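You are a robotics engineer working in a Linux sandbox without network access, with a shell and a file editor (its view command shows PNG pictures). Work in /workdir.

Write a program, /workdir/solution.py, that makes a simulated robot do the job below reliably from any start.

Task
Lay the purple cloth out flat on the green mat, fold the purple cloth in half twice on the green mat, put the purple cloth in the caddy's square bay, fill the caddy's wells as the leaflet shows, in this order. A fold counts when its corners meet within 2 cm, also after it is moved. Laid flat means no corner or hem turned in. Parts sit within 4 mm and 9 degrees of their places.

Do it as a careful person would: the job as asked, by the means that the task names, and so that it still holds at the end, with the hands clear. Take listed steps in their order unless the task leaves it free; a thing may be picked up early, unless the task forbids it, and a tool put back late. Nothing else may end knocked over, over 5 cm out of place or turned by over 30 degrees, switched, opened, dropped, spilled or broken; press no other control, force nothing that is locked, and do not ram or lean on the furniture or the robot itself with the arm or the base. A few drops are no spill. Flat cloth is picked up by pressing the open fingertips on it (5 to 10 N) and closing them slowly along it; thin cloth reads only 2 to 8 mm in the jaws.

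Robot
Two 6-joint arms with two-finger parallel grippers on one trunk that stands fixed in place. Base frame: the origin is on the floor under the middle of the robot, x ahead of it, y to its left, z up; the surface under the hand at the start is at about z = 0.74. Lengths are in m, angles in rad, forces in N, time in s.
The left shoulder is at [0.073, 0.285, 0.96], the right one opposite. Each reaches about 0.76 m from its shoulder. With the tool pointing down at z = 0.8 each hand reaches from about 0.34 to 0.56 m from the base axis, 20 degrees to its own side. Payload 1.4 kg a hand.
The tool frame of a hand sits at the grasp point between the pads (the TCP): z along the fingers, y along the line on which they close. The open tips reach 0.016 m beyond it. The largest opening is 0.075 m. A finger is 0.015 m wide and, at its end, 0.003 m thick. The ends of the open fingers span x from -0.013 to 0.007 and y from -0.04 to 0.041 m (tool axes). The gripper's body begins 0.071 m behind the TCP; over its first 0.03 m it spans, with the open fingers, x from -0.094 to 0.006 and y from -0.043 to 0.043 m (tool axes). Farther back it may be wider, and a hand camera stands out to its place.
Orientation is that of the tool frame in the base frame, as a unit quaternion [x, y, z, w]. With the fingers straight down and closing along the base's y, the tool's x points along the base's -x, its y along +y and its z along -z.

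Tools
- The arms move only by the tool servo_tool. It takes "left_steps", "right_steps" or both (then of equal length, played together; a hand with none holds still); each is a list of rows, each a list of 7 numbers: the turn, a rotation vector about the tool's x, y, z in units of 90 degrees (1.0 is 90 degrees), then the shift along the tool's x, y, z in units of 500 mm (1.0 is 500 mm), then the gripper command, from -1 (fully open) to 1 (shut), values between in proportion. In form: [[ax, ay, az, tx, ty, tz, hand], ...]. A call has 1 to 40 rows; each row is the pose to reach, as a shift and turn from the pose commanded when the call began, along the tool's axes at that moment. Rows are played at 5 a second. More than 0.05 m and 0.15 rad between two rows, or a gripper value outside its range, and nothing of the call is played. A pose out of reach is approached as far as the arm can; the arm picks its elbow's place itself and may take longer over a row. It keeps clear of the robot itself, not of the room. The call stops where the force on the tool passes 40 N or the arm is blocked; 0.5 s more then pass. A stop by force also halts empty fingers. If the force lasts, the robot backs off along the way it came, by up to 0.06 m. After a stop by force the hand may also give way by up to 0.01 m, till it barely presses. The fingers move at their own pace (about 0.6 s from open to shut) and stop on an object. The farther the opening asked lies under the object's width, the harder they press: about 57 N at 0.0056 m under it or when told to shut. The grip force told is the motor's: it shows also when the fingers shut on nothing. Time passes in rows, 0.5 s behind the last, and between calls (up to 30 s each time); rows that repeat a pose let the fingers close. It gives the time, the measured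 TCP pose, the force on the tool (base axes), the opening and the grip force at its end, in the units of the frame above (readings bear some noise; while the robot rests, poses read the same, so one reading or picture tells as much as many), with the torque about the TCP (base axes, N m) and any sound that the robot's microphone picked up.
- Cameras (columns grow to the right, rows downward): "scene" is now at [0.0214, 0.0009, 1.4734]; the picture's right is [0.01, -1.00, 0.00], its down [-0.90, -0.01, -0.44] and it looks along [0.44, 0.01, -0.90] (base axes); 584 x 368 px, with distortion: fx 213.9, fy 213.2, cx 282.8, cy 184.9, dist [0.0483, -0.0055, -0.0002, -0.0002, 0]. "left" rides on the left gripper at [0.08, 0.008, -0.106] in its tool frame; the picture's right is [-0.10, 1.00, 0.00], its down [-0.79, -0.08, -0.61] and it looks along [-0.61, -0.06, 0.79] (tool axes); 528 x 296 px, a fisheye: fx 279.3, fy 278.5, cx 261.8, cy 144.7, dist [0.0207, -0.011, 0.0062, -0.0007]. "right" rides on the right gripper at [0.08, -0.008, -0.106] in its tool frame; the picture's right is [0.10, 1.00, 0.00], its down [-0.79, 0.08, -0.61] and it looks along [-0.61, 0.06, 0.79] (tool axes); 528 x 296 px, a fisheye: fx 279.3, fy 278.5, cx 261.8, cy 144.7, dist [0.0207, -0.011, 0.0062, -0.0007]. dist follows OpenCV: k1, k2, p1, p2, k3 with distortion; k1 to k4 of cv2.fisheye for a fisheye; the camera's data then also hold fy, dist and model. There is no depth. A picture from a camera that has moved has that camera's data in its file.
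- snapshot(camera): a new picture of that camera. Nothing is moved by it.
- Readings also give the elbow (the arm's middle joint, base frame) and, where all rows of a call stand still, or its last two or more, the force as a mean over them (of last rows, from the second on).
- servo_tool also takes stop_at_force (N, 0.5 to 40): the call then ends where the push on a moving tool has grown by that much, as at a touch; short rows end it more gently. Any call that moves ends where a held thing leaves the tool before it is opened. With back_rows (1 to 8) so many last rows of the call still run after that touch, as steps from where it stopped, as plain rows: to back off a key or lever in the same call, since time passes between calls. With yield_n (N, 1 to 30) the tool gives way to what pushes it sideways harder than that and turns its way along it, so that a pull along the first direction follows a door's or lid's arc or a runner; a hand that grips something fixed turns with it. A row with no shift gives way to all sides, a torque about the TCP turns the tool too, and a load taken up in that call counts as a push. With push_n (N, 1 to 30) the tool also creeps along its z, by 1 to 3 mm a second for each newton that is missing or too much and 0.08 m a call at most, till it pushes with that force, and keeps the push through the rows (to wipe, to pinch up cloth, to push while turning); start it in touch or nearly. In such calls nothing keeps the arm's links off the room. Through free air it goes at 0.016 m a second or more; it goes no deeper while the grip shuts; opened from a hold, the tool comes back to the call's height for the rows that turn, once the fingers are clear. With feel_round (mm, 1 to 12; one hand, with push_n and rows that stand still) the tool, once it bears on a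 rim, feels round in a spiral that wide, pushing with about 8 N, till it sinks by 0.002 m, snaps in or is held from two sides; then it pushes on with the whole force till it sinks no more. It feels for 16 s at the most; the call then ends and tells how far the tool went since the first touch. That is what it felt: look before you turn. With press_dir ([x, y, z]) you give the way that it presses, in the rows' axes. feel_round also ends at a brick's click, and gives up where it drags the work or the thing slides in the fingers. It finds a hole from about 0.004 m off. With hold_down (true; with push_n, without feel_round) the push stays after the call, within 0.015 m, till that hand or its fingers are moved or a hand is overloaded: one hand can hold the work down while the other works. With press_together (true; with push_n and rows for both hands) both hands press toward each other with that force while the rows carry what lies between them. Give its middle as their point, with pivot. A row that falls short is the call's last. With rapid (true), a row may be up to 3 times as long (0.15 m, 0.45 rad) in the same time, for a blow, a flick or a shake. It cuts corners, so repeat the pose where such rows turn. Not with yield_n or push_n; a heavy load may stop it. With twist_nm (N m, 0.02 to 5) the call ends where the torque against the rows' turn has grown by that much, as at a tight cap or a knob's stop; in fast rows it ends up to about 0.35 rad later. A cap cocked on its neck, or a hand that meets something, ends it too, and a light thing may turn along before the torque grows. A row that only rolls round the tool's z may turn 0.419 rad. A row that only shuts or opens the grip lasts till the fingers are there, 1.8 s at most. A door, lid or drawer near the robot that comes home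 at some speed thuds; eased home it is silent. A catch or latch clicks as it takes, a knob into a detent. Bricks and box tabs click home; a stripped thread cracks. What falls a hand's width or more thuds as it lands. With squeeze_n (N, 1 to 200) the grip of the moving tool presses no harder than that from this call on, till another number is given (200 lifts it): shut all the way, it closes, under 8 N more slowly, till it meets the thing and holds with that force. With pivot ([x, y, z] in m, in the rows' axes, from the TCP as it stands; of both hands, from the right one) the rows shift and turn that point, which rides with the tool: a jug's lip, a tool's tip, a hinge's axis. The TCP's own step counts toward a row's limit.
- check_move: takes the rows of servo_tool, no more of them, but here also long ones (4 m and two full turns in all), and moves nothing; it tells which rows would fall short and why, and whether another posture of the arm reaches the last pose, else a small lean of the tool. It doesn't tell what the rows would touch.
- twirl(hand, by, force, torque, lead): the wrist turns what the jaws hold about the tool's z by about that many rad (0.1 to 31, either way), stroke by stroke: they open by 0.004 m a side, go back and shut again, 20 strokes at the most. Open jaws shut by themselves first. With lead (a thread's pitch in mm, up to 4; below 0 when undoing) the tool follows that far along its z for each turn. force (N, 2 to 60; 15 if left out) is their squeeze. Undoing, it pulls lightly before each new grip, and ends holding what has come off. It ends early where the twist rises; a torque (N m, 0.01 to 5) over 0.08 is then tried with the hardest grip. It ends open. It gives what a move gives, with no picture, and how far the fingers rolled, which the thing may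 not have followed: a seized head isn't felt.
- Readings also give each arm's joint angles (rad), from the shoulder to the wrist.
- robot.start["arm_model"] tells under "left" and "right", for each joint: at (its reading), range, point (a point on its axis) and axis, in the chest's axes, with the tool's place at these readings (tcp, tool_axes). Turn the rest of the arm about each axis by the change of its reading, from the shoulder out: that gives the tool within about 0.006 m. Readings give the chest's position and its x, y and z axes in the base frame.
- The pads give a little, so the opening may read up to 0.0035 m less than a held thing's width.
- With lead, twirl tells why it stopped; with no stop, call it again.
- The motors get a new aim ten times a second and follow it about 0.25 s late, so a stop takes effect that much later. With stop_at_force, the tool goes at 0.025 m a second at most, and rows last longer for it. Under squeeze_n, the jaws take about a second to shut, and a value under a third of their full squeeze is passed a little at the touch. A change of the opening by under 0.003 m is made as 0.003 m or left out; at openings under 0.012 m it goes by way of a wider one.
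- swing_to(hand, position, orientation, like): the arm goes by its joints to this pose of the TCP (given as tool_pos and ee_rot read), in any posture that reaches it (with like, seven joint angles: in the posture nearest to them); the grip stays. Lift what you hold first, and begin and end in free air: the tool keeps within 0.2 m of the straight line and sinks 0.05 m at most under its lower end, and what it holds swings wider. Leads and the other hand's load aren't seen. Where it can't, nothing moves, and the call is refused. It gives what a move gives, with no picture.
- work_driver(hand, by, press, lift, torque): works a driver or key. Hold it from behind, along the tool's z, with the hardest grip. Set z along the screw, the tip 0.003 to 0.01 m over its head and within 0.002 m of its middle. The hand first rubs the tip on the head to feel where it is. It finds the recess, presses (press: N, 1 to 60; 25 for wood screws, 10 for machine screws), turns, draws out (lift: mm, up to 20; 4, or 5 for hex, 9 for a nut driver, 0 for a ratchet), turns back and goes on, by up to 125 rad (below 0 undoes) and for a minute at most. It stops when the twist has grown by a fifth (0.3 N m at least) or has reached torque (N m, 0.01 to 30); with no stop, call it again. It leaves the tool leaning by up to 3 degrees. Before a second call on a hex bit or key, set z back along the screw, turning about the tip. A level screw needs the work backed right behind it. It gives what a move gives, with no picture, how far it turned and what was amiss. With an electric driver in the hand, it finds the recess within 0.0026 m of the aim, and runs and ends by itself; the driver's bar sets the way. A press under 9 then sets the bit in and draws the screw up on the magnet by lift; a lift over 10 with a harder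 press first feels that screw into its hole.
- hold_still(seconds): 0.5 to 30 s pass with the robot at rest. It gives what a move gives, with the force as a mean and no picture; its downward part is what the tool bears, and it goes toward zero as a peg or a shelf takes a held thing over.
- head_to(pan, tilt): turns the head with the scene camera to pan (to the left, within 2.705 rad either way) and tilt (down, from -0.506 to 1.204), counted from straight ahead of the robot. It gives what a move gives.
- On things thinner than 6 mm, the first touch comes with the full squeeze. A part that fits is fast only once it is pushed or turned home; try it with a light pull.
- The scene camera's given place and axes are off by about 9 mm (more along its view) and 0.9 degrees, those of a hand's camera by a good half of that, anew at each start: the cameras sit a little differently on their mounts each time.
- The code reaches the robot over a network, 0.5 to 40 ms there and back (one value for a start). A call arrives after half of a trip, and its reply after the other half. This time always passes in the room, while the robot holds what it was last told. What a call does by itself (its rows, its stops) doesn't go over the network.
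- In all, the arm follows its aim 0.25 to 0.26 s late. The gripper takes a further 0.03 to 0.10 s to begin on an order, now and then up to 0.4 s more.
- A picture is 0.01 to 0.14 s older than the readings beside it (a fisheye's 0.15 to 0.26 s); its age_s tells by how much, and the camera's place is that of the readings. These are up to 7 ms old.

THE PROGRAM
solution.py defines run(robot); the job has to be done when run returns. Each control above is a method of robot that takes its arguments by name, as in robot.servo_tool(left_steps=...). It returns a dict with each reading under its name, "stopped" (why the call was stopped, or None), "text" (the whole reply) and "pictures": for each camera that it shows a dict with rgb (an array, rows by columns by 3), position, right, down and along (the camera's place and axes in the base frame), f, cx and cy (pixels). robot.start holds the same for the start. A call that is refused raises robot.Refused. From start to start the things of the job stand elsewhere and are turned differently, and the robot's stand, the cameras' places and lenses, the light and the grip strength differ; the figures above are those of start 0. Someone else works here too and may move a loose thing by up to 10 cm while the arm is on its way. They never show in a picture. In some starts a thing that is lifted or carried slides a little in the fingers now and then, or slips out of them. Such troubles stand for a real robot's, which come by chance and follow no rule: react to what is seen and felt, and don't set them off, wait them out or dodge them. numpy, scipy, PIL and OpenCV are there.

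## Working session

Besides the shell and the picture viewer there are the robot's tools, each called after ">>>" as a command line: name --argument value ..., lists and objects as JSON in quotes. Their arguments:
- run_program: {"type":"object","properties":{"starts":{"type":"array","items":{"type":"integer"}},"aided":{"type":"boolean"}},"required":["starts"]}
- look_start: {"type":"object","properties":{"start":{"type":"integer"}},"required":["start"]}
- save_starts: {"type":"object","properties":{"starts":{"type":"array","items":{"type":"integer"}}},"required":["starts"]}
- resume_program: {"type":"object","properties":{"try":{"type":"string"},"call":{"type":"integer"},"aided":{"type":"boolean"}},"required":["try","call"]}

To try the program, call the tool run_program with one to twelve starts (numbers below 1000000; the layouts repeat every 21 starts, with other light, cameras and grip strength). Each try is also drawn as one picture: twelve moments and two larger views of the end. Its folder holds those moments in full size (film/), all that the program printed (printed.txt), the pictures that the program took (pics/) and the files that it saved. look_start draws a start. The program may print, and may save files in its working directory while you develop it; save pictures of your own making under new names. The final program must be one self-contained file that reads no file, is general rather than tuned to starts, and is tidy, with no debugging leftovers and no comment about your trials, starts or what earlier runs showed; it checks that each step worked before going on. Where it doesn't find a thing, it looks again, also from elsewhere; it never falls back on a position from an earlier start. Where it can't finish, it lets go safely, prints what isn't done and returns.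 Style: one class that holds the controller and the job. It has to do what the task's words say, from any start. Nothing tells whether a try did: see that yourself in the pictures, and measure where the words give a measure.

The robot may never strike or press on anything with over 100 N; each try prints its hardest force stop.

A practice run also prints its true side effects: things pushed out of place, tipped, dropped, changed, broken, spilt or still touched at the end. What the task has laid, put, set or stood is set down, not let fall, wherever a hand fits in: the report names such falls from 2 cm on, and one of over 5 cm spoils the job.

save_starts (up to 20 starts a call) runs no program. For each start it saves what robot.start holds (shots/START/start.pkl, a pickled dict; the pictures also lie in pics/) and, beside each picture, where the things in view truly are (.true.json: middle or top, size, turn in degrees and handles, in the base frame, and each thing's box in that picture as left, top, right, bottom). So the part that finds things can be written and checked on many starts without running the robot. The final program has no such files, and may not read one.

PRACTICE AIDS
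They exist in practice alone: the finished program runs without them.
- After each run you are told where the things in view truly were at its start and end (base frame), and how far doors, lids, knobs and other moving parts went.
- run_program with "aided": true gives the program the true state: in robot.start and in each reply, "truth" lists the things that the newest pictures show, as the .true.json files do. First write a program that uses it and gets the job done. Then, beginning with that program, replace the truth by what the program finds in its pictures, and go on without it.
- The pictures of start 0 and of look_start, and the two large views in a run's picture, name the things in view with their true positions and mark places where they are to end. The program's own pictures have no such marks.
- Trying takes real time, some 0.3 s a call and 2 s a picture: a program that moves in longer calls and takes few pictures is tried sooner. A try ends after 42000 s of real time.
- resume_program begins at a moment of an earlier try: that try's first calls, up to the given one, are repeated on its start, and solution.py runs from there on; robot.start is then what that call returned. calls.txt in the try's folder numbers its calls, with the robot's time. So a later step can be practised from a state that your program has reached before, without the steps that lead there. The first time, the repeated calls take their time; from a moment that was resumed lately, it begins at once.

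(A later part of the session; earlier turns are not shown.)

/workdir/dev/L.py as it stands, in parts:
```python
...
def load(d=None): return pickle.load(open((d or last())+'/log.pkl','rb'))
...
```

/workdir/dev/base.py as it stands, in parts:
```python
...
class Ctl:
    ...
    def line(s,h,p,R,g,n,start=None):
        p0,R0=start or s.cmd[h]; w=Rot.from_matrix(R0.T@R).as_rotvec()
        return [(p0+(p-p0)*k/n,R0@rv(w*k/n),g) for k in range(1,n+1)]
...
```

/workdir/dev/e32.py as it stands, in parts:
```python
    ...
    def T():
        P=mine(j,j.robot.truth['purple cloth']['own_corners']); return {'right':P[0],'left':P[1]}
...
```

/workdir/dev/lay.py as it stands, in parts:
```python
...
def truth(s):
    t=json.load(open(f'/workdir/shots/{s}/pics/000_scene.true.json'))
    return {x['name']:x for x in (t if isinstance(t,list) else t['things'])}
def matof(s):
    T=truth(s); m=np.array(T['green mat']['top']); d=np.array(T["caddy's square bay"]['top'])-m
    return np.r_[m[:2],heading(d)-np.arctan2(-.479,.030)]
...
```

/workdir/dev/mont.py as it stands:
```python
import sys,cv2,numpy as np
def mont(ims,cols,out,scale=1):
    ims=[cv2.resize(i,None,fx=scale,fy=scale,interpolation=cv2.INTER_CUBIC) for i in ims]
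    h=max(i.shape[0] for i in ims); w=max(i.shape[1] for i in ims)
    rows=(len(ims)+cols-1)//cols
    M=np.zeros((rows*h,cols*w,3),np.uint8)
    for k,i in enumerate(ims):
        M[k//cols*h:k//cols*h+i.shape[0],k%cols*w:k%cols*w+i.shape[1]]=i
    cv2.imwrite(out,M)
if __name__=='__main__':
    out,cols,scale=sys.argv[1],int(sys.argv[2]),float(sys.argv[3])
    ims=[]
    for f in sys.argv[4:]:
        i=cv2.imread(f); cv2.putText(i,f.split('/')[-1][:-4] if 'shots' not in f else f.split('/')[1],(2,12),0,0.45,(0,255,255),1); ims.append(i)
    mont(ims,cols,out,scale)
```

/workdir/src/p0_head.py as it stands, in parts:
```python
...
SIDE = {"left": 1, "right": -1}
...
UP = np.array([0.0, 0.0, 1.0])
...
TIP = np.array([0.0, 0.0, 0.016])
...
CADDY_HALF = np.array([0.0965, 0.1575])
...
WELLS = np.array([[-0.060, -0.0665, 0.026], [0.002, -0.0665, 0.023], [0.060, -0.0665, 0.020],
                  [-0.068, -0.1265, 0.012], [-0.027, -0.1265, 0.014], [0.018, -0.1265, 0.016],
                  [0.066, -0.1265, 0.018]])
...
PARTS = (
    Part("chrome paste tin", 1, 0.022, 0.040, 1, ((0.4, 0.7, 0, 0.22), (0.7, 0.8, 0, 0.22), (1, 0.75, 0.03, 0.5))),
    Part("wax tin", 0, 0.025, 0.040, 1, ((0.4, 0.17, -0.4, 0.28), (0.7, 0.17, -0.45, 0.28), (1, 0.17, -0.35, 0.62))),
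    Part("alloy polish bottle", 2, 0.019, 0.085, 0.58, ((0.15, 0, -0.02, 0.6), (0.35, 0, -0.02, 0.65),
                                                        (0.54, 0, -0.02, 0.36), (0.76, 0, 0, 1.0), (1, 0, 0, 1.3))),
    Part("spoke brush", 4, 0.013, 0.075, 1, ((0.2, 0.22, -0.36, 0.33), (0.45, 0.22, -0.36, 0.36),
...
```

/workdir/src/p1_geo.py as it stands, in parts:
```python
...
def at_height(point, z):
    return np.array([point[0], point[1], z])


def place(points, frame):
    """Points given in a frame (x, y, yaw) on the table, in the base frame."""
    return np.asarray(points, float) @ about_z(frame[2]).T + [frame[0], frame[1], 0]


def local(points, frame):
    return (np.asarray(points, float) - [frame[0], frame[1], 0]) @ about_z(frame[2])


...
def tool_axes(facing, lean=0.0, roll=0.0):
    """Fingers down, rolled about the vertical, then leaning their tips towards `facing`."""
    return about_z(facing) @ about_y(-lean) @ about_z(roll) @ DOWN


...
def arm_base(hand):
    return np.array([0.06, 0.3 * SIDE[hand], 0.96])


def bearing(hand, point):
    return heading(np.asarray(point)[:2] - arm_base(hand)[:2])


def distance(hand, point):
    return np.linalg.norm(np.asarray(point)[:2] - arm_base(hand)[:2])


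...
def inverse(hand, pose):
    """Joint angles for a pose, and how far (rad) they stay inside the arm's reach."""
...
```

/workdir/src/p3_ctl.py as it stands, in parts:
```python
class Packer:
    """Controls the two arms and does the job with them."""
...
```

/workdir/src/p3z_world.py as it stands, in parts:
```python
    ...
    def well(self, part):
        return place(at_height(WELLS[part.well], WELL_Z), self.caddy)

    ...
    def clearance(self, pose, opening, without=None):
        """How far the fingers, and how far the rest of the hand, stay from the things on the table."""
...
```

```bash
cd /workdir; sed -n 328,360p src/p4_cloth.py; echo ------; cat dev/devtools.py dev/cl.py dev/e25.py dev/e32.py dbg.sh dev/ed.py dev/t16.py dev/t14.py dev/lay.py dev/lint.py; ls; ls dev; nproc; free -g
```

```text
    def stow(self, shape):
        """Draws the folded cloth by its closed edge into the bay, or first to where the right hand reaches it."""
        stack, size, _ = cloth_box(shape, self.mat[2])
        edge, closing = place([-0.005, -size[1] / 2, STACK_Z], stack), stack[2] + np.pi / 2
        hand = "right" if distance("right", edge) < 0.63 else "left"
        bay = np.r_[place(at_height(BAY_MIDDLE, 0), self.caddy)[:2], self.caddy[2]]
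        stations = ([(-0.06, 0.27, 0.775, 0), (-0.07, 0.215, 0.762, 0)] if hand == "left" else
                    [(0.005, 0.25, 0.775, 0.5), (0, 0.16, HIGH, 0.5), (0, 0.04, HIGH, 0.6), (0, -0.025, 0.786, 0.6), (0, -0.05, 0.77, 0.5)])
        flipped = better_flipped(hand, (edge, closing), (place(stations[-1][:3], bay), bay[2] + np.pi / 2))
        self.rise(hand)
        self.swing({hand: self.viewpoint(hand, edge, 0.28)}, {hand: FULL_OPENING})
        stack, size, seen = cloth_box(cloth_near(self.look(hand), at_height(stack, STACK_Z), 0.15), stack[2])
        edge, closing = (seen[0] + seen[3]) / 2, heading(seen[3] - seen[0]) + np.pi / 2
        goal = {hand: self.plan_bite(hand, edge, closing, 0.034, 0.2, flipped)}
        self.hover(goal, 0.034 + OUTSIDE)
        self.bite(goal, closing)
        tip, axes = self.pose(hand)
        route = [(tip + 0.025 * UP, axes)]
        route += [(place([x, min(y, local(tip, bay)[1]), z], bay), jaw_axes(bay[2] + np.pi / 2, tilt, 0, flipped))
                  for x, y, z, tilt in stations]
        self.carry({hand: route}, 0.015)
        self.settle({hand: route[-1][0]}, 0.003, 1)
        self.grip({hand: 0.028}, 3)
------

# ======== development harness ========
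import pickle, os, sys, time, traceback
np.set_printoptions(precision=4,suppress=True,linewidth=170)
_dbg=open('dbg.txt','w') if not globals().get('OFFLINE') else sys.stdout
def D(*a): print(*a,file=_dbg,flush=True)
class Spy:
    def __init__(s,robot): s.r=robot; s.start=robot.start; s.Refused=robot.Refused; s.n=0; s.pics=[]; s.truth={}; s.take(robot.start); s.job=None
    def take(s,r):
        for t in r.get('truth') or []: s.truth[t['name']]=t
    def __getattr__(s,k):
        def f(**a):
            r=getattr(s.r,k)(**a); s.n+=1; s.take(r)
            if k=='snapshot': s.pics.append(dict(n=s.n,cam=a['camera'],pic=r['pictures'][a['camera']],reply={k:v for k,v in s.job.reply.items() if k!='pictures'},truth=r.get('truth')))
            elif r.get('stopped') or any('out of reach' in x for x in r): D('!%d'%s.n,(r.get('stopped') or '').split(';')[0][15:],*[x[0]+':'+r[x].split(': ')[-1].replace('the arm would ','')[:42] for x in r if 'out of reach' in x])
            return r
        return f
def state(j): return {k:({PARTS.index(p):f for p,f in v.items()} if k=='feet' else v) for k,v in j.__dict__.items() if k not in('robot','reply')}
def mark(j,tag):
    pickle.dump(state(j),open(f'state_{tag}.pkl','wb')); D('MARK',tag,j.robot.n,'t',round(j.reply['t']))
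def restore(j,path):
    j.adrift=set(); j.__dict__.update(pickle.load(open(path,'rb')))
    j.feet={PARTS[i]:f for i,f in j.feet.items()}
    if j.gaze is None: j.gaze=j.pan=heading(place([0,-.2,0],j.mat))
    if 'aim' in j.__dict__: j.command={h:inverse(h,p)[0] for h,p in j.__dict__.pop('aim').items()}
def keep(j,view,tag=''):
    j.robot.pics[-1].update(pose=view.pose,tag=tag,hidden=view.hidden>0,tool=getattr(view,'tool',None),mat=j.mat,caddy=j.caddy); return view
def true_mat(j):
    T=j.robot.truth; m=np.array(T['green mat']['top']); d=np.array(T["caddy's square bay"]['top'])-m
    if not hasattr(j,'tm'): j.tm=np.r_[m[:2],heading(d)-np.arctan2(-.479,.030)]
    return j.tm
def mine(j,P): return place(local(P,true_mat(j)),j.mat)
def cloth(j,tag=''):
    keep(j,j.scene(),tag); c=j.robot.truth.get('purple cloth')
    if c: D(tag,'corners',np.round(local(c['own_corners'],true_mat(j))*1e3).astype(int).tolist(),'open',c['lies_open'],'top',c['top_z']); return mine(j,c['own_corners'])
def run(robot):
    spy=Spy(robot); j=Packer(spy); spy.job=j
    try: experiment(j)
    except Exception as e: D('EXC',repr(e),[f'{f.name}:{f.lineno}' for f in traceback.extract_tb(e.__traceback__) if f.name not in('g','run')])
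    pickle.dump(spy.pics,open('log.pkl','wb')); mark(j,'end'); robot.head_to(pan=2.5,tilt=-.4); [robot.snapshot(camera=c) for c in('scene','left','right')]
import glob
def M(j,x,y,z=.742): return place([x,y,z],j.mat)
def mm(j,P): return np.round(local(P,j.mat)*1e3).astype(int).tolist()
def rep(j,h,tag=''):
    R=j.pose(h)[1]
    D(tag,h,'tip',mm(j,j.pose(h)[0]),'w %.1f'%(1e3*j.width(h)),'F',j.reply[h+'_force'],'y_z %.2f x_z %.2f'%(R[2,1],R[2,0]),'n',j.robot.n)
def variant(): return eval(open('/workdir/dev/variant.txt').read())
def back(j,run,tag):
    restore(j,f'/workdir/runs/{run}/state_{tag}.pkl')
    for e in pickle.load(open(f'/workdir/runs/{run}/log.pkl','rb')): j.robot.truth.update({t['name']:t for t in e['truth'] or [] if 'cloth' not in t['name'] and t['name'] not in j.robot.truth})
def tc(j,tag):
    c=j.robot.truth['purple cloth']; P=np.round(local(c['own_corners'],true_mat(j))*1e3).astype(int)
    D(tag,P.tolist(),'open',c['lies_open'],'top',c['top_z']); return P
def hook(name,before=None,after=None):
    f=getattr(Packer,name)
    def g(j,*a,**k):
        if before: before(j,*a,**k)
        r=f(j,*a,**k)
        if after: after(j,r,*a,**k)
        return r
    setattr(Packer,name,g)
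def who(): return [f.name for f in traceback.extract_stack() if f.name not in('g','<lambda>','who','look','scene','<dictcomp>','<listcomp>')][-1]
hook('look',after=lambda j,v,h,*a,**k: keep(j,v,who()+' '+h[0]+str(j.robot.n)))
hook('scene',after=lambda j,v,*a,**k: keep(j,v,'scene'+str(j.robot.n)))
def nextv():
    V=variant(); n=int(open('/workdir/dev/count.txt').read()); open('/workdir/dev/count.txt','w').write(str(n+1)); D(V[n%len(V)]); return V[n%len(V)]
def gaps(j,tag):
    c=j.robot.truth['purple cloth']; P=np.round(local(c['own_corners'],true_mat(j))*1e3).astype(int)[:,:2]
    if tag=='f1': D(tag,'A-D',*(P[0]-P[3]),'B-C',*(P[1]-P[2]),'top',c['top_z'])
    else: D(tag,'C',*P[2],'A',*(P[0]-P[2]),'B',*(P[1]-P[2]),'D',*(P[3]-P[2]),'MAX',round(cdist(P,P).max()),'top',c['top_z'])
hook('grip',before=lambda j,o,*a,**k: [D('w%.1f'%(1e3*j.width(h))) for h in o if o[h]>0 and who() not in('spread','draw_away')])
def experiment(j):
    j.park(); j.find_mat()
    for h in SIDE: j.calibrate(h); j.park(h)
    j.survey_table(); j.sheet=j.choose_sheet()
    s=j.survey_cloth(); j.spread(j.choose_hem(s))
    s=j.survey_cloth(); keep(j,s.view,'Xlaid'); D('flat',int(j.lies_flat(s)),j.robot.truth['purple cloth']['lies_open']); mark(j,'laid')
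    if cloth_box(s,j.mat[2])[2][1][0]<NEAREST_CORNER: j.draw_away(s); s=j.survey_cloth()
    T=lambda: mine(j,j.robot.truth['purple cloth']['own_corners']); flat=[1,1,0]
    j.fold_first(s); s=j.survey_cloth(); gaps(j,'f1'); mark(j,'fold1'); y=cloth_box(s,j.mat[2])[0][2]; X,Y=towards(y),towards(y+np.pi/2)
    for a,b,sd in((1,2,1),(0,3,-1)):
        for k in range(2):
            keep(j,j.view_corner('left',T()[b],unit(sd*Y-X)),'XC%d'%a); d=(T()[b]-T()[a])*flat+(.007-.004*sd)*Y
            if k or np.linalg.norm(d)<.008: break
            j.tug('left',at_height(T()[a]-.016*sd*Y,.752),y,d)
        if k: gaps(j,'f1')
    s=j.survey_cloth(); keep(j,s.view,'Xf1'); mark(j,'tidy1')
    j.fold_second(s); s=j.survey_cloth(); keep(j,s.view,'Xf2'); gaps(j,'f2'); mark(j,'fold2')
    def tidy(h,bias,z):
        keep(j,j.view_corner(h,T()[1],unit(Y-X)),'XC3')
        for i in(0,3):
            P=T(); d=((P[1]+P[2])/2-P[i])*flat+bias*Y
            if np.linalg.norm(d)>.011:
                j.tug(h,at_height(P[i]+.018*X,z),heading(-Y),d); keep(j,j.view_corner(h,T()[1],unit(Y-X)),'XC3'); gaps(j,'ABCD'[i])
    tidy('left',.004,.763); s=j.survey_cloth(); keep(j,s.view,'Xt2'); mark(j,'tidy2')
    while local(s.middle,j.mat)[1]>-.38:
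        j.stow(s); s=j.survey_cloth(); keep(j,s.view,'Xst'); gaps(j,'stow')
    mark(j,'stow'); y=cloth_box(s,j.mat[2])[0][2]; X,Y=towards(y),towards(y+np.pi/2); tidy('right',0,.767); s=j.survey_cloth(); keep(j,s.view,'Xend')
def experiment(j):
    j.park(); j.find_mat()
    for h in SIDE: j.calibrate(h); j.park(h)
    j.survey_table(); j.sheet=j.choose_sheet()
    s=j.survey_cloth(); j.spread(j.choose_hem(s))
    def T():
        P=mine(j,j.robot.truth['purple cloth']['own_corners']); return {'right':P[0],'left':P[1]}
    s=j.survey_cloth(); keep(j,s.view,'Xlaid'); D('laid %d'%j.lies_flat(s),'hem',round(1e3*np.linalg.norm(T()['left']-T()['right']))); mark(j,'laid')
    V=[(.022,0,0),(.022,1,0),(.022,1,.15)]; out=[]; rng=np.random.default_rng()
    for k in np.r_[rng.permutation(3),rng.permutation(3),rng.permutation(3)]:
        depth,fo,tilt=V[k]; lat=.013
        c=T(); hem=hem_frame(c); y=hem[2]; fl={h:better_flipped(h,(c[h],y)) for h in SIDE}
        if not out: home=hem
        B=lambda:{h:j.plan_bite(h,place([0,-lat*sd,0],(*c[h][:2],y)),y,depth,tilt,fl[h]) for h,sd in SIDE.items()}
        if not out: j.hover(B(),depth+OUTSIDE,depth+OUTSIDE); [j.look(h) for h in SIDE]
        j.follow({h:[(p[0]+.04*UP,p[1])] for h,p in B().items()},openings={h:depth+OUTSIDE for h in SIDE})
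        pin=j.bite(B(),y,fo); hold={h:(hem_spot(h,pin[h]-c[h],y),fl[h]) for h in SIDE}; end={h:(j.pose(h)[0]-pin[h])@towards(y) for h in SIDE}
        with suppress(Trouble): j.carry_hem(hold,home,[(0.01,.8,.3)],.003)
        keep(j,j.look('right',False),'Xr%d'%k); e=T(); deep={h:(j.pose(h)[0]-e[h])@j.pose(h)[1] for h in SIDE}
        with suppress(Trouble): j.carry_hem(hold,home,[(-.008,0.756,0.4)])
        tip={h:j.pose(h)[0] for h in SIDE}; w={h:j.width(h) for h in SIDE}
        j.grip({h:.025 for h in SIDE},2); j.rise(*SIDE,z=.81); j.look('right'); e=T()
        out+=[dict(k=k,h=h,w=w[h],end=end[h],deep=deep[h],land=(tip[h]-e[h]-pin[h]+c[h])@about_z(y)) for h in SIDE]; pickle.dump(out,open('bites.pkl','wb'))
    j.fold_first(j.survey_cloth()); s=j.survey_cloth(); gaps(j,'f1'); mark(j,'fold1')
    h='left'; strip,_,seen=cloth_box(s,j.mat[2]); c=strip[2]+np.pi/2; X=towards(strip[2]); fl=better_flipped(h,(seen[0],c),(seen[1],c))
    j.hover({h:(seen[0]+.02*X,jaw_axes(c,0,0,fl))},.045,rise=.08); v=j.look(h); V=[(.034,.1),(.034,.2),(.028,.2)]
    for k in np.r_[rng.permutation(3),rng.permutation(3)]:
        depth,tilt=V[k]; P=mine(j,j.robot.truth['purple cloth']['own_corners']); edge=P[3]+.07*X
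        G=j.plan_bite(h,edge,c,depth,tilt,fl); j.follow({h:[(G[0]+.05*UP,G[1])]},openings={h:depth+OUTSIDE})
        pin=j.bite({h:G},c)[h]; w0=j.width(h); p,R=j.pose(h)
        j.follow({h:[(pin+.07*UP+.02*towards(c),R)]},.02,adapt=True); keep(j,j.look(h,False),'XW'); Z=[round(1e3*(x[2]-.744)) for x in j.robot.truth['purple cloth']['own_corners']]
        D('k%d'%k,'AD',round((P[0]-P[3])@towards(c)*1e3),'end',round((p-pin)@towards(c)*1e3),'w%.1f %.1f'%(w0*1e3,j.width(h)*1e3),'D',Z[3])
        j.follow({h:[(at_height(pin-.004*towards(c),.757),R)]},.02,adapt=True); j.grip({h:.03},3)
        j.follow({h:[(at_height(pin,.81),R)]},adapt=True); j.look(h)
#!/bin/bash
cd /workdir; for d in $(ls -td runs/*_start*/ | head -${1:-1} | tac); do echo "== $d"; cat $d/dbg.txt | tr -d , | tr "\n" ";" | sed "s/MARK /@/g"; echo; done
import glob
def sub(*pairs):
    for a,b in zip(pairs[::2],pairs[1::2]):
        hit=[f for f in glob.glob('/workdir/src/*.py') if a in open(f).read()]
        if not hit: print('MISSING:',a[:70])
        for f in hit: s=open(f).read(); open(f,'w').write(s.replace(a,b))
def cut(a,z,b):
    hit=[f for f in glob.glob('/workdir/src/*.py') if a in open(f).read()]
    assert len(hit)==1,(a,hit); s=open(hit[0]).read(); i=s.index(a); k=s.index(z,i+1) if z else len(s)
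    open(hit[0],'w').write(s[:i]+b+s[k:])
from lay import *
def cases(pat,tags):
  for d in sorted(glob.glob('/workdir/runs/'+pat)):
    s=int(d.split('start')[1])%21
    try: tm=matof(s)
    except Exception: tm=matof(s+21)
    try: L=load(d)
    except Exception: continue
    for e in L:
        if e['cam']!='scene' and any(t in e.get('tag','') for t in tags):
            c=[t for t in e['truth'] or [] if t['name']=='purple cloth']
            if c: yield d[-12:].strip('s/'),e,place(local(c[0]['own_corners'],tm),e['mat'])
if __name__=='__main__':
  ims=[]
  for d,e,T in list(cases('05[89]*',['XW']))[:7]+list(cases('060*',['XW']))[:2]:
    P=T[3] if '058' in d else T[0]; v=vw(e); c=project(v,P)
    i=cv2.resize(cv2.getRectSubPix(bgr(v.rgb),(130,90),(c[0],c[1]+10))[::-1,::-1],None,fx=4,fy=4,interpolation=cv2.INTER_CUBIC)
    i=np.clip(i*1.6,0,255).astype(np.uint8)
    dots(i,(np.array([64.5,44.5])-(project(v,T)-c-[0,10])+.5)*4,r=3); ims.append(label(i,d))
  mont(ims,3,'/workdir/view/a.png',1)
from lay import *
ims=[]
for d in sorted(glob.glob('/workdir/runs/'+sys.argv[1]+'_*')):
    L=load(d); H=[e for e in L if e.get('tag')=='Xheld']
    def crop(e,half=.14):
        c=[t for t in e['truth'] if t['name']=='purple cloth'][0]['centre']; v=vw(e); a=np.linspace(half,-half,296)
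        return bgr(sample(v.rgb,project(v,grid((*c[:2],e['mat'][2]),a,a,.755))))
    def get(t,k=-1):
        E=[e for e in L if e.get('tag','').startswith(t)]
        if not E: return np.zeros((296,296,3),np.uint8)
        return crop(E[k],.19 if t=='Xf1' else .14) if E[k]['cam']=='scene' else np.ascontiguousarray(bgr(E[k]['pic']['rgb'])[::-1,::-1][:,64:464])
    ims.append(label(np.hstack([get(t) for t in sys.argv[3:]]),d[-7:]))
mont(ims,1+(len(sys.argv)<7),'/workdir/view/a.png',float(sys.argv[2]))
from L import *
def truth(s):
    t=json.load(open(f'/workdir/shots/{s}/pics/000_scene.true.json'))
    return {x['name']:x for x in (t if isinstance(t,list) else t['things'])}
def matof(s):
    T=truth(s); m=np.array(T['green mat']['top']); d=np.array(T["caddy's square bay"]['top'])-m
    return np.r_[m[:2],heading(d)-np.arctan2(-.479,.030)]
if __name__=='__main__':
  for s in range(21):
    try: m=matof(s)
    except Exception as e: m=matof(s+21)
    P=lambda x,y: place([x,y,0],m)
    print(s,np.round(m,2),'R: nr %.2f mr %.2f fr %.2f nl %.2f nm %.2f'%tuple(distance('right',P(*p)) for p in[(-.21,-.21),(-.06,-.21),(.09,-.21),(-.21,.09),(-.21,-.06)]),' L: nr %.2f fr %.2f nl %.2f fl %.2f bay %.2f'%tuple(distance('left',P(*p)) for p in[(-.21,-.21),(.09,-.21),(-.21,.09),(.09,.09),(.03,-.479)]),'Rbay %.2f'%distance('right',P(.03,-.479)), 'nl x %.2f'%P(-.21,.09)[0])
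  for roll in (0,.8,1.57):
    o=[]
    for lean in np.arange(0,1.4,.2):
        R=tool_axes(0,lean,roll); r=max(x for x in np.arange(.2,.9,.005) if inverse('right',(np.array([.06+x,-.3,.745])-R@TIP,R))[1]>.05); o.append(round(r,3))
    print(roll,o)
import ast,builtins,dis,re,sys
src=open('/workdir/solution.py').read(); code=compile(src,'s','exec')
names={i.argval for i in dis.get_instructions(code) if i.opname in('STORE_NAME','STORE_GLOBAL')}|set(dir(builtins))
def walk(c):
    for i in dis.get_instructions(c):
        if i.opname=='LOAD_GLOBAL' and i.argval not in names: print('UNDEFINED',i.argval,c.co_name)
    for k in c.co_consts:
        if hasattr(k,'co_code'): walk(k)
walk(code)
t=ast.parse(src); have={n.name for n in ast.walk(t) if isinstance(n,ast.FunctionDef)}|{'__dict__'}
A=[n for n in ast.walk(t) if isinstance(n,ast.Attribute) and isinstance(n.value,ast.Name) and n.value.id in('self','j')]
have|={n.attr for n in A if isinstance(n.ctx,ast.Store)}
for n in A:
    if n.attr not in have: print('NO ATTR',n.attr,n.lineno)
__pycache__
dbg.sh
dev
mk.sh
pics
runs
shots
solution.py
src
start0
view
L.py
base.py
cl.py
count.txt
devtools.py
e1.py
e10.py
e11.py
e12.py
e13.py
e14.py
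e15.py
e16.py
e2.py
e20.py
e21.py
e22.py
e23.py
e24.py
e25.py
e26.py
e27.py
e28.py
e29.py
e3.py
e30.py
e31.py
e32.py
e33.py
e34.py
e35.py
e36.py
e4.py
e5.py
e6.py
e7.py
e8.py
e9.py
ed.py
em.py
fing.py
fing2.py
geo.py
kin0.py
lag.py
lay.py
lib.py
lint.py
mont.py
old_p4_cloth.txt
reg.py
run.txt
show.py
t1.py
t10.py
t11.py
t12.py
t13.py
t14.py
t15.py
t16.py
t2.py
t3.py
t4.py
t5.py
t6.py
t7.py
t8.py
t9.py
variant.txt
vis.py
2
               total        used        free      shared  buff/cache   available
Mem:               3           0           3           0           0           3
Swap:              0           0           0
```

```bash
cd /workdir; cat dev/L.py dev/show.py dev/t5.py dev/t6.py; ls runs | tail -30; du -sh runs; df -h /workdir | tail -1; ls runs/043_start0; python3 -c "
import json
t=json.load(open('shots/0/pics/000_scene.true.json'))
for x in (t if isinstance(t,list) else t['things']): print(x)
"
```

```text
import glob,json,sys,os
OFFLINE=True
exec(compile(''.join(open(f).read() for f in sorted(glob.glob('/workdir/src/p*.py'))+['/workdir/dev/devtools.py']),'SRC','exec'))
sys.path.insert(0,'/workdir/dev')
from mont import mont
def bgr(i): return np.ascontiguousarray(i[...,::-1])
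def dots(img,uv,col=(0,255,255),r=1):
    for u in np.reshape(uv,(-1,2)):
        if np.abs(u).max()<4000: cv2.circle(img,(int(u[0]*16),int(u[1]*16)),int(r*10),col,-1,cv2.LINE_AA,4)
    return img
def last(n=0): return sorted(glob.glob('/workdir/runs/*_start*'),key=os.path.getmtime)[-1-n]
def load(d=None): return pickle.load(open((d or last())+'/log.pkl','rb'))
def vw(e):
    v=make_view(e['pic']); v.pose=e.get('pose',v.pose)
    if 'hidden' in e: v.hidden=e['hidden'].astype(np.float32)
    return v
def label(i,t): cv2.putText(i,str(t),(2,12),0,.45,(0,255,255),1); return i
# show.py rundir|-|N(last N runs) cols scale [tag filter]: tagged pictures; scene pictures are cropped to the mat
from L import *
import re
d=sys.argv[1];ds=[last()] if d=='-' else [last(i) for i in range(int(d))][::-1] if d.isdigit() else sorted(glob.glob('/workdir/runs/'+d));ims=[]
for d in ds:
  for e in load(d):
    if not e.get('tag') or (len(sys.argv)>4 and not any(re.search(k,e['tag']) for k in sys.argv[4:])): continue
    i=bgr(e['pic']['rgb'])
    if e['cam']=='scene':
        v=vw(e);c=project(v,place([-.03,-.12,.8],e['mat']));k=296/(v.focal[0]*.72)
        i=cv2.warpAffine(i,np.array([[k,0,264-k*c[0]],[0,k,148-k*c[1]]]),(528,296),flags=cv2.INTER_CUBIC)
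    else: i=np.ascontiguousarray(i[::-1,::-1])
    ims.append(label(i,(d.split('/')[-1]+' ' if len(ds)>1 else '')+e['tag']))
mont(ims,int(sys.argv[2]),'/workdir/view/a.png',float(sys.argv[3]))
from t4 import *
SZ=[(.025,.04),(.022,.04),(.019,.085),(.011,.06),(.013,.075),(.015,.09),(.017,.08)]
def views(pat='023_*'):
  V=[]
  for d in sorted(glob.glob('/workdir/runs/'+pat)):
    s=int(d.split('start')[1]); tm=matof(s)
    for e in load(d):
        if e.get('tag'): V.append((s,e,vw(e),[at_height(place(local(truth(s)[n]['centre'],tm),e['mat']),.74) for n in N]))
  return V
if __name__=='__main__':
  V=views(); ims=[]
  for k,n in enumerate(N):
    C=[];best=[]
    for s,e,v,P in V:
        p=P[k]; u=project(v,p+.03*UP); r=p-v.pose[0]; f=unit(at_height(-r,0))
        if e['cam']=='scene':
            G=np.array([p+f*SZ[k][0]*(z<.75)+min(z,1)*SZ[k][1]*UP for z in (.1,.2,.3,.4,.5,.6,.7,1)]); uv=project(v,G)
            C.append(np.c_[sample(v.red,uv),sample(v.blue,uv),sample(v.value,uv)])
        elif 45<u[0]<483 and 40<u[1]<256 and v.hidden[int(u[1])-35:int(u[1])+35,int(u[0])-30:int(u[0])+30].max()==0 and np.linalg.norm(r)<.45: best.append((-r[2]/np.linalg.norm(r),len(best),v,p))
    C=np.array(C); print(n); print(np.round(np.median(C,0).T,2).tolist(),'sd',np.round(C.std(0).mean(0),2))
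    _,_,v,p=min(best); r=unit(p+.04*UP-v.pose[0]); a=unit(np.cross(r,UP)); G=p+np.arange(-.03,.03,1/3000)[None,:,None]*a+np.arange(.11,-.03,-1/3000)[:,None,None]*UP
    im=np.clip(bgr(sample(v.rgb,project(v,G)))*1.3,0,255).astype(np.uint8)
    for z in range(0,11): im[330-z*30,85:95]=(0,255,255)
    ims.append(label(im,'%.0f'%np.degrees(np.arccos(-r[2]))))
  mont(ims,7,'/workdir/view/a.png',1)
from t5 import *
V=views(sys.argv[1] if len(sys.argv)>1 else '023_*'); ix={n:i for i,n in enumerate(N)}
for s in sorted({x[0] for x in V}):
    W=[x for x in V if x[0]==s and not(x[1]['cam']=='scene' and x[1]['n']>20)]; m=W[0][1]['mat']; P=W[0][3]; t=time.time()
    F=grid(m,np.arange(-.32,.15,.004),np.arange(-.8,-.2,.004),.74).reshape(-1,3); o1=[];o2=[]
    for p in PARTS:
        C=np.array([part_misfit(v,p,F) for _,e,v,_ in W if e['tag'] in('scene','v2','v3','v4')]); T=P[ix[p.name]]; near=np.linalg.norm(F-T,axis=1)<.02
        for o,c in ((o1,C[0]),(o2,C.mean(0))): o.append('%.2f/%.2f(%d)'%(c[near].min(),c[~near].min(),1e3*np.linalg.norm(F[near][c[near].argmin()]-T)))
    print(s,'scene',*o1); print('  multi',*o2,'%.1f'%(time.time()-t))
050_start7
050_start9
051_start0
051_start10
051_start13
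051_start19
051_start2
051_start6
052_start7
053_start7
054_start7
055_start7
056_start7
057_start7
058_start7
059_start2
060_start12
061_start22
061_start25
061_start27
061_start29
061_start32
061_start37
062_start29
063_start32
064_start22
064_start29
064_start31
064_start32
064_start33
3.2G	runs
/dev/vda        252G  4.7G   77G   6% /
calls.txt
dbg.txt
film
film.png
log.pkl
pics
printed.txt
solution.py
state_cal.pkl
state_end.pkl
state_fold1.pkl
state_fold2.pkl
state_laid.pkl
{'name': 'purple cloth', 'centre': [0.394, -0.103, 0.749], 'corners': [[0.549, -0.03, 0.743], [0.212, -0.091, 0.758], [0.295, -0.214, 0.753], [0.562, -0.09, 0.743]], 'top_z': 0.766, 'own_corners': [[0.497, -0.137, 0.762], [0.211, -0.103, 0.766], [0.267, -0.099, 0.748], [0.549, -0.03, 0.743]], 'lies_open': 0.43, 'box': [298, 150, 346, 226]}
{'name': 'green mat', 'top': [0.376, 0.191, 0.741], 'size': [0.44, 0.44], 'yaw': -77.0}
{'name': "caddy's square bay", 'top': [0.517, -0.268, 0.745], 'size': [0.185, 0.185], 'yaw': -77.0}
{'name': 'wax tin', 'centre': [0.316, -0.39, 0.76], 'size': [0.05, 0.05, 0.04], 'yaw': 96.0, 'tilt': 0, 'foot_top_z': [0.74, 0.78], 'box': [386, 192, 405, 209]}
{'name': 'chrome paste tin', 'centre': [0.383, -0.455, 0.76], 'size': [0.044, 0.044, 0.04], 'yaw': -109.0, 'tilt': 0, 'foot_top_z': [0.74, 0.78], 'box': [401, 176, 419, 191]}
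{'name': 'alloy polish bottle', 'centre': [0.378, -0.337, 0.782], 'size': [0.038, 0.038, 0.085], 'yaw': -143.0, 'tilt': 0, 'foot_top_z': [0.74, 0.825], 'box': [370, 173, 388, 191]}
{'name': 'touch-up paint bottle', 'centre': [0.245, -0.412, 0.77], 'size': [0.022, 0.022, 0.06], 'yaw': -130.0, 'tilt': 0, 'foot_top_z': [0.74, 0.8], 'box': [401, 214, 415, 224]}
{'name': 'visor spray bottle', 'centre': [0.303, -0.475, 0.785], 'size': [0.03, 0.03, 0.09], 'yaw': 6.0, 'tilt': 0, 'foot_top_z': [0.74, 0.83], 'box': [414, 194, 436, 210]}
{'name': 'saddle soap bottle', 'centre': [0.279, -0.329, 0.78], 'size': [0.034, 0.034, 0.08], 'yaw': 141.0, 'tilt': 0, 'foot_top_z': [0.74, 0.82], 'box': [372, 201, 390, 216]}
{'name': 'spoke brush', 'centre': [0.241, -0.201, 0.777], 'size': [0.026, 0.026, 0.075], 'yaw': -31.0, 'tilt': 0, 'foot_top_z': [0.74, 0.815], 'box': [339, 211, 352, 224]}
{'name': 'caddy', 'centre': [0.531, -0.327, 0.755], 'size': [0.315, 0.193, 0.03], 'yaw': -77.0, 'tilt': 0, 'foot_top_z': [0.74, 0.77], 'box': [323, 126, 407, 180]}
```

View /workdir/start0/pics/000_scene.png

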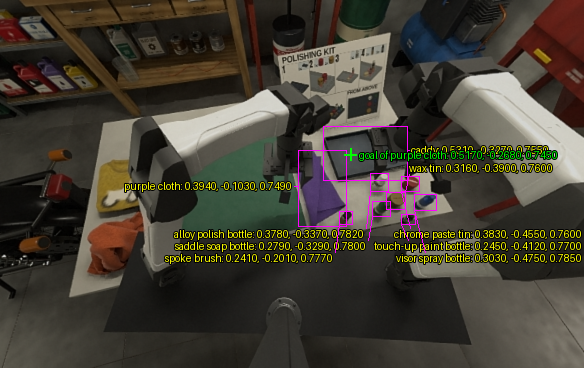

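```bash
cd /workdir/dev; cat > t20.py <<'E'
from lay import *
class Fake: start={h+k:v for h in SIDE for k,v in (('_tool_pos',[.3,.3*SIDE[h],1.]),('_ee_rot',[0,1,0,0]))}
def world(s):
    try: T=truth(s); m=matof(s); assert all(p.name in T for p in PARTS)
    except Exception:
        try: T={**truth(s),**truth(s+21)}; m=matof(s+21)
        except Exception: pass
    j=Packer(Fake); j.mat=m; j.caddy=np.r_[place([.03,-.54,0],m)[:2],m[2]]
    j.feet={p:at_height(T[p.name]['centre'],.74) for p in PARTS if p.name in T}; return j
if __name__=='__main__':
  for s in range(21):
    j=world(s); o=[]
    loose=dict(j.feet)
    for p in PARTS:
        w=j.well(p); j.feet[p]=w; best=None
        for lean in np.arange(0,1.4,.05):
            for h in ('right','left'):
              for sw in (0,.2,-.2,.4,-.4,.6,-.6,.9,-.9):
                for z in ([.028] if p.height<.05 else [.03,.5*p.height,.83*p.height]):
                    R=tool_axes(bearing(h,w)+sw,lean); P=(w+z*UP+.008*R[:,2]*[1,1,0],R)
                    if best is None and inverse(h,(P[0]-R@TIP,R))[1]>.08 and min(j.clearance(P,2*p.radius+.008,p))>.003: best='%s%.2f/%+.1f/%d'%(h[0],lean,sw,z*1e3)
        o.append('%.2f:%s'%(distance('right',w),best))
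    print(s,'y%d'%np.degrees(j.mat[2]),*o,'L%.2f'%distance('left',j.well(PARTS[2])))
E
python3 t20.py; cat > t21.py <<'E'
from t20 import *
ims=[]
for s in range(21):
    j=world(s); im=np.full((260,300,3),230,np.uint8); P=lambda p:tuple(int(x) for x in (130-p[1]*500,70-p[0]*500))
    cv2.rectangle(im,P(CADDY_HALF),P(-CADDY_HALF),(90,70,60),-1); cv2.line(im,P([-.29,1]),P([-.29,-1]),(0,0,0)); cv2.line(im,P([1,-.183]),P([-1,-.183]),(0,0,0))
    C=[(0,0,220),(0,170,220),(255,255,255),(40,90,140),(0,0,0),(0,160,0),(220,80,0)]
    for p,c in zip(PARTS,C):
        cv2.circle(im,P(WELLS[p.well]),int(p.radius*500),c,1)
        if p in j.feet: cv2.circle(im,P(local(j.feet[p],j.caddy)),int(p.radius*500),c,-1)
    b=local(arm_base('right'),j.caddy); cv2.line(im,P(WELLS[6]),P(b),(0,0,255))
    for r in(.485,.635): cv2.circle(im,P(b),int(r*500),(255,0,255))
    cv2.putText(im,str(s),(3,250),0,.6,(0,0,0),2); ims.append(im)
mont(ims,6,'/workdir/view/a.png',.9)
E
python3 t21.py
```

```text
0 y13 0.50:r0.05/+0.9/28 0.44:r0.00/+0.0/28 0.55:r0.30/+0.0/30 0.50:r0.05/+0.9/30 0.47:r0.00/+0.4/49 0.58:r0.45/+0.0/40 0.54:r0.25/+0.0/30 L0.87
1 y6 0.53:r0.20/+0.0/28 0.47:r0.00/+0.0/28 0.58:r0.40/+0.0/30 0.54:r0.25/+0.0/30 0.50:r0.10/-0.2/30 0.61:r0.55/+0.2/40 0.57:r0.40/+0.0/45 L0.97
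2 y0 0.53:r0.20/+0.0/28 0.47:r0.00/+0.0/28 0.59:r0.45/+0.0/30 0.51:r0.10/+0.4/30 0.46:r0.00/+0.0/49 0.60:r0.50/+0.0/30 0.55:r0.30/+0.0/30 L0.84
3 y-6 0.53:r0.25/+0.0/28 0.47:r0.00/+0.0/28 0.59:r0.45/+0.0/30 0.50:r0.05/+0.9/30 0.46:r0.00/+0.0/49 0.59:r0.45/+0.0/30 0.54:r0.30/+0.0/30 L0.84
4 y-13 0.43:r0.00/+0.0/28 0.37:r0.00/+0.0/28 0.49:r0.00/+0.9/30 0.39:r0.00/+0.0/30 0.35:r0.00/+0.0/49 0.48:r0.00/+0.2/30 0.43:r0.00/+0.0/45 L0.75
5 y12 0.59:r0.45/+0.0/28 0.53:r0.20/+0.0/28 0.65:r0.70/+0.0/30 0.57:r0.40/+0.0/30 0.53:r0.25/+0.0/49 0.66:r0.80/+0.0/66 0.62:r0.55/+0.0/30 L0.85
6 y-2 0.47:r0.00/+0.0/28 0.42:r0.00/+0.0/28 0.52:r0.20/+0.0/30 0.48:r0.00/+0.0/30 0.45:r0.00/-0.4/30 0.56:r0.35/+0.0/40 0.52:r0.15/+0.4/30 L0.96
7 y13 0.56:r0.35/+0.0/28 0.50:r0.05/+0.9/28 0.62:r0.60/+0.0/30 0.54:r0.25/+0.0/30 0.50:r0.05/-0.9/30 0.63:r0.65/+0.0/40 0.58:r0.45/+0.0/30 L0.78
8 y-2 0.44:r0.00/+0.0/28 0.38:r0.00/+0.0/28 0.50:r0.05/+0.9/30 0.40:r0.00/+0.0/30 0.36:r0.00/+0.0/49 0.50:r0.05/+0.9/40 0.45:r0.00/+0.0/30 L0.71
9 y31 0.64:r0.65/+0.0/28 0.58:r0.45/+0.0/28 0.69:r0.95/+0.0/70 0.63:r0.65/+0.0/30 0.60:r0.50/+0.0/30 0.72:None 0.67:r0.80/+0.0/30 L0.79
10 y-2 0.49:r0.00/+0.9/28 0.43:r0.00/+0.0/28 0.55:r0.30/+0.0/30 0.46:r0.00/+0.0/30 0.42:r0.00/+0.0/49 0.55:r0.30/+0.0/30 0.50:r0.10/+0.0/30 L0.78
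11 y6 0.63:r0.60/-0.2/28 0.57:r0.40/+0.0/28 0.68:r0.85/+0.0/30 0.63:r0.65/+0.0/30 0.60:r0.50/+0.0/30 0.71:None 0.67:r0.80/+0.0/74 L1.03
12 y-1 0.50:r0.05/+0.9/28 0.45:r0.00/+0.0/28 0.55:r0.30/+0.0/30 0.51:r0.10/+0.9/30 0.47:r0.00/-0.4/30 0.59:r0.45/+0.0/40 0.55:r0.30/+0.0/30 L0.98
13 y7 0.60:r0.50/+0.0/28 0.55:r0.30/+0.0/28 0.65:r0.70/+0.0/30 0.61:r0.55/+0.0/30 0.58:r0.40/+0.0/30 0.69:r0.90/+0.0/66 0.65:r0.70/+0.0/74 L1.03
14 y1 0.54:r0.25/+0.0/28 0.48:r0.00/+0.0/28 0.60:r0.50/+0.0/30 0.51:r0.15/+0.0/30 0.47:r0.00/+0.0/49 0.61:r0.55/+0.0/30 0.56:r0.35/+0.0/30 L0.82
15 y-7 0.50:r0.10/+0.2/28 0.44:r0.00/+0.0/28 0.56:r0.35/+0.0/30 0.47:r0.00/+0.0/30 0.43:r0.00/+0.0/49 0.56:r0.35/+0.0/30 0.51:r0.15/+0.0/30 L0.80
16 y6 0.58:r0.45/+0.0/28 0.53:r0.20/+0.0/28 0.64:r0.65/+0.0/30 0.59:r0.45/+0.0/30 0.55:r0.30/+0.4/30 0.67:r0.80/+0.0/66 0.62:r0.60/+0.2/30 L0.99
17 y-6 0.48:r0.00/+0.0/28 0.42:r0.00/+0.0/28 0.54:r0.25/+0.0/30 0.44:r0.00/+0.0/30 0.40:r0.00/+0.0/49 0.53:r0.25/+0.0/30 0.48:r0.00/+0.6/45 L0.76
18 y4 0.49:r0.00/+0.9/28 0.44:r0.00/+0.0/28 0.55:r0.30/+0.0/30 0.50:r0.05/+0.9/30 0.47:r0.00/+0.4/49 0.58:r0.45/+0.0/40 0.54:r0.25/+0.0/30 L0.94
19 y34 0.68:None 0.63:r0.60/+0.0/28 0.74:None 0.68:r0.85/+0.2/30 0.65:r0.70/+0.0/49 0.76:None 0.72:r1.10/+0.0/74 L0.83
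20 y10 0.63:r0.60/+0.0/28 0.57:r0.40/+0.0/28 0.68:r0.85/+0.0/30 0.63:r0.65/+0.0/30 0.60:r0.50/+0.0/30 0.71:None 0.67:r0.80/+0.0/74 L1.01
```

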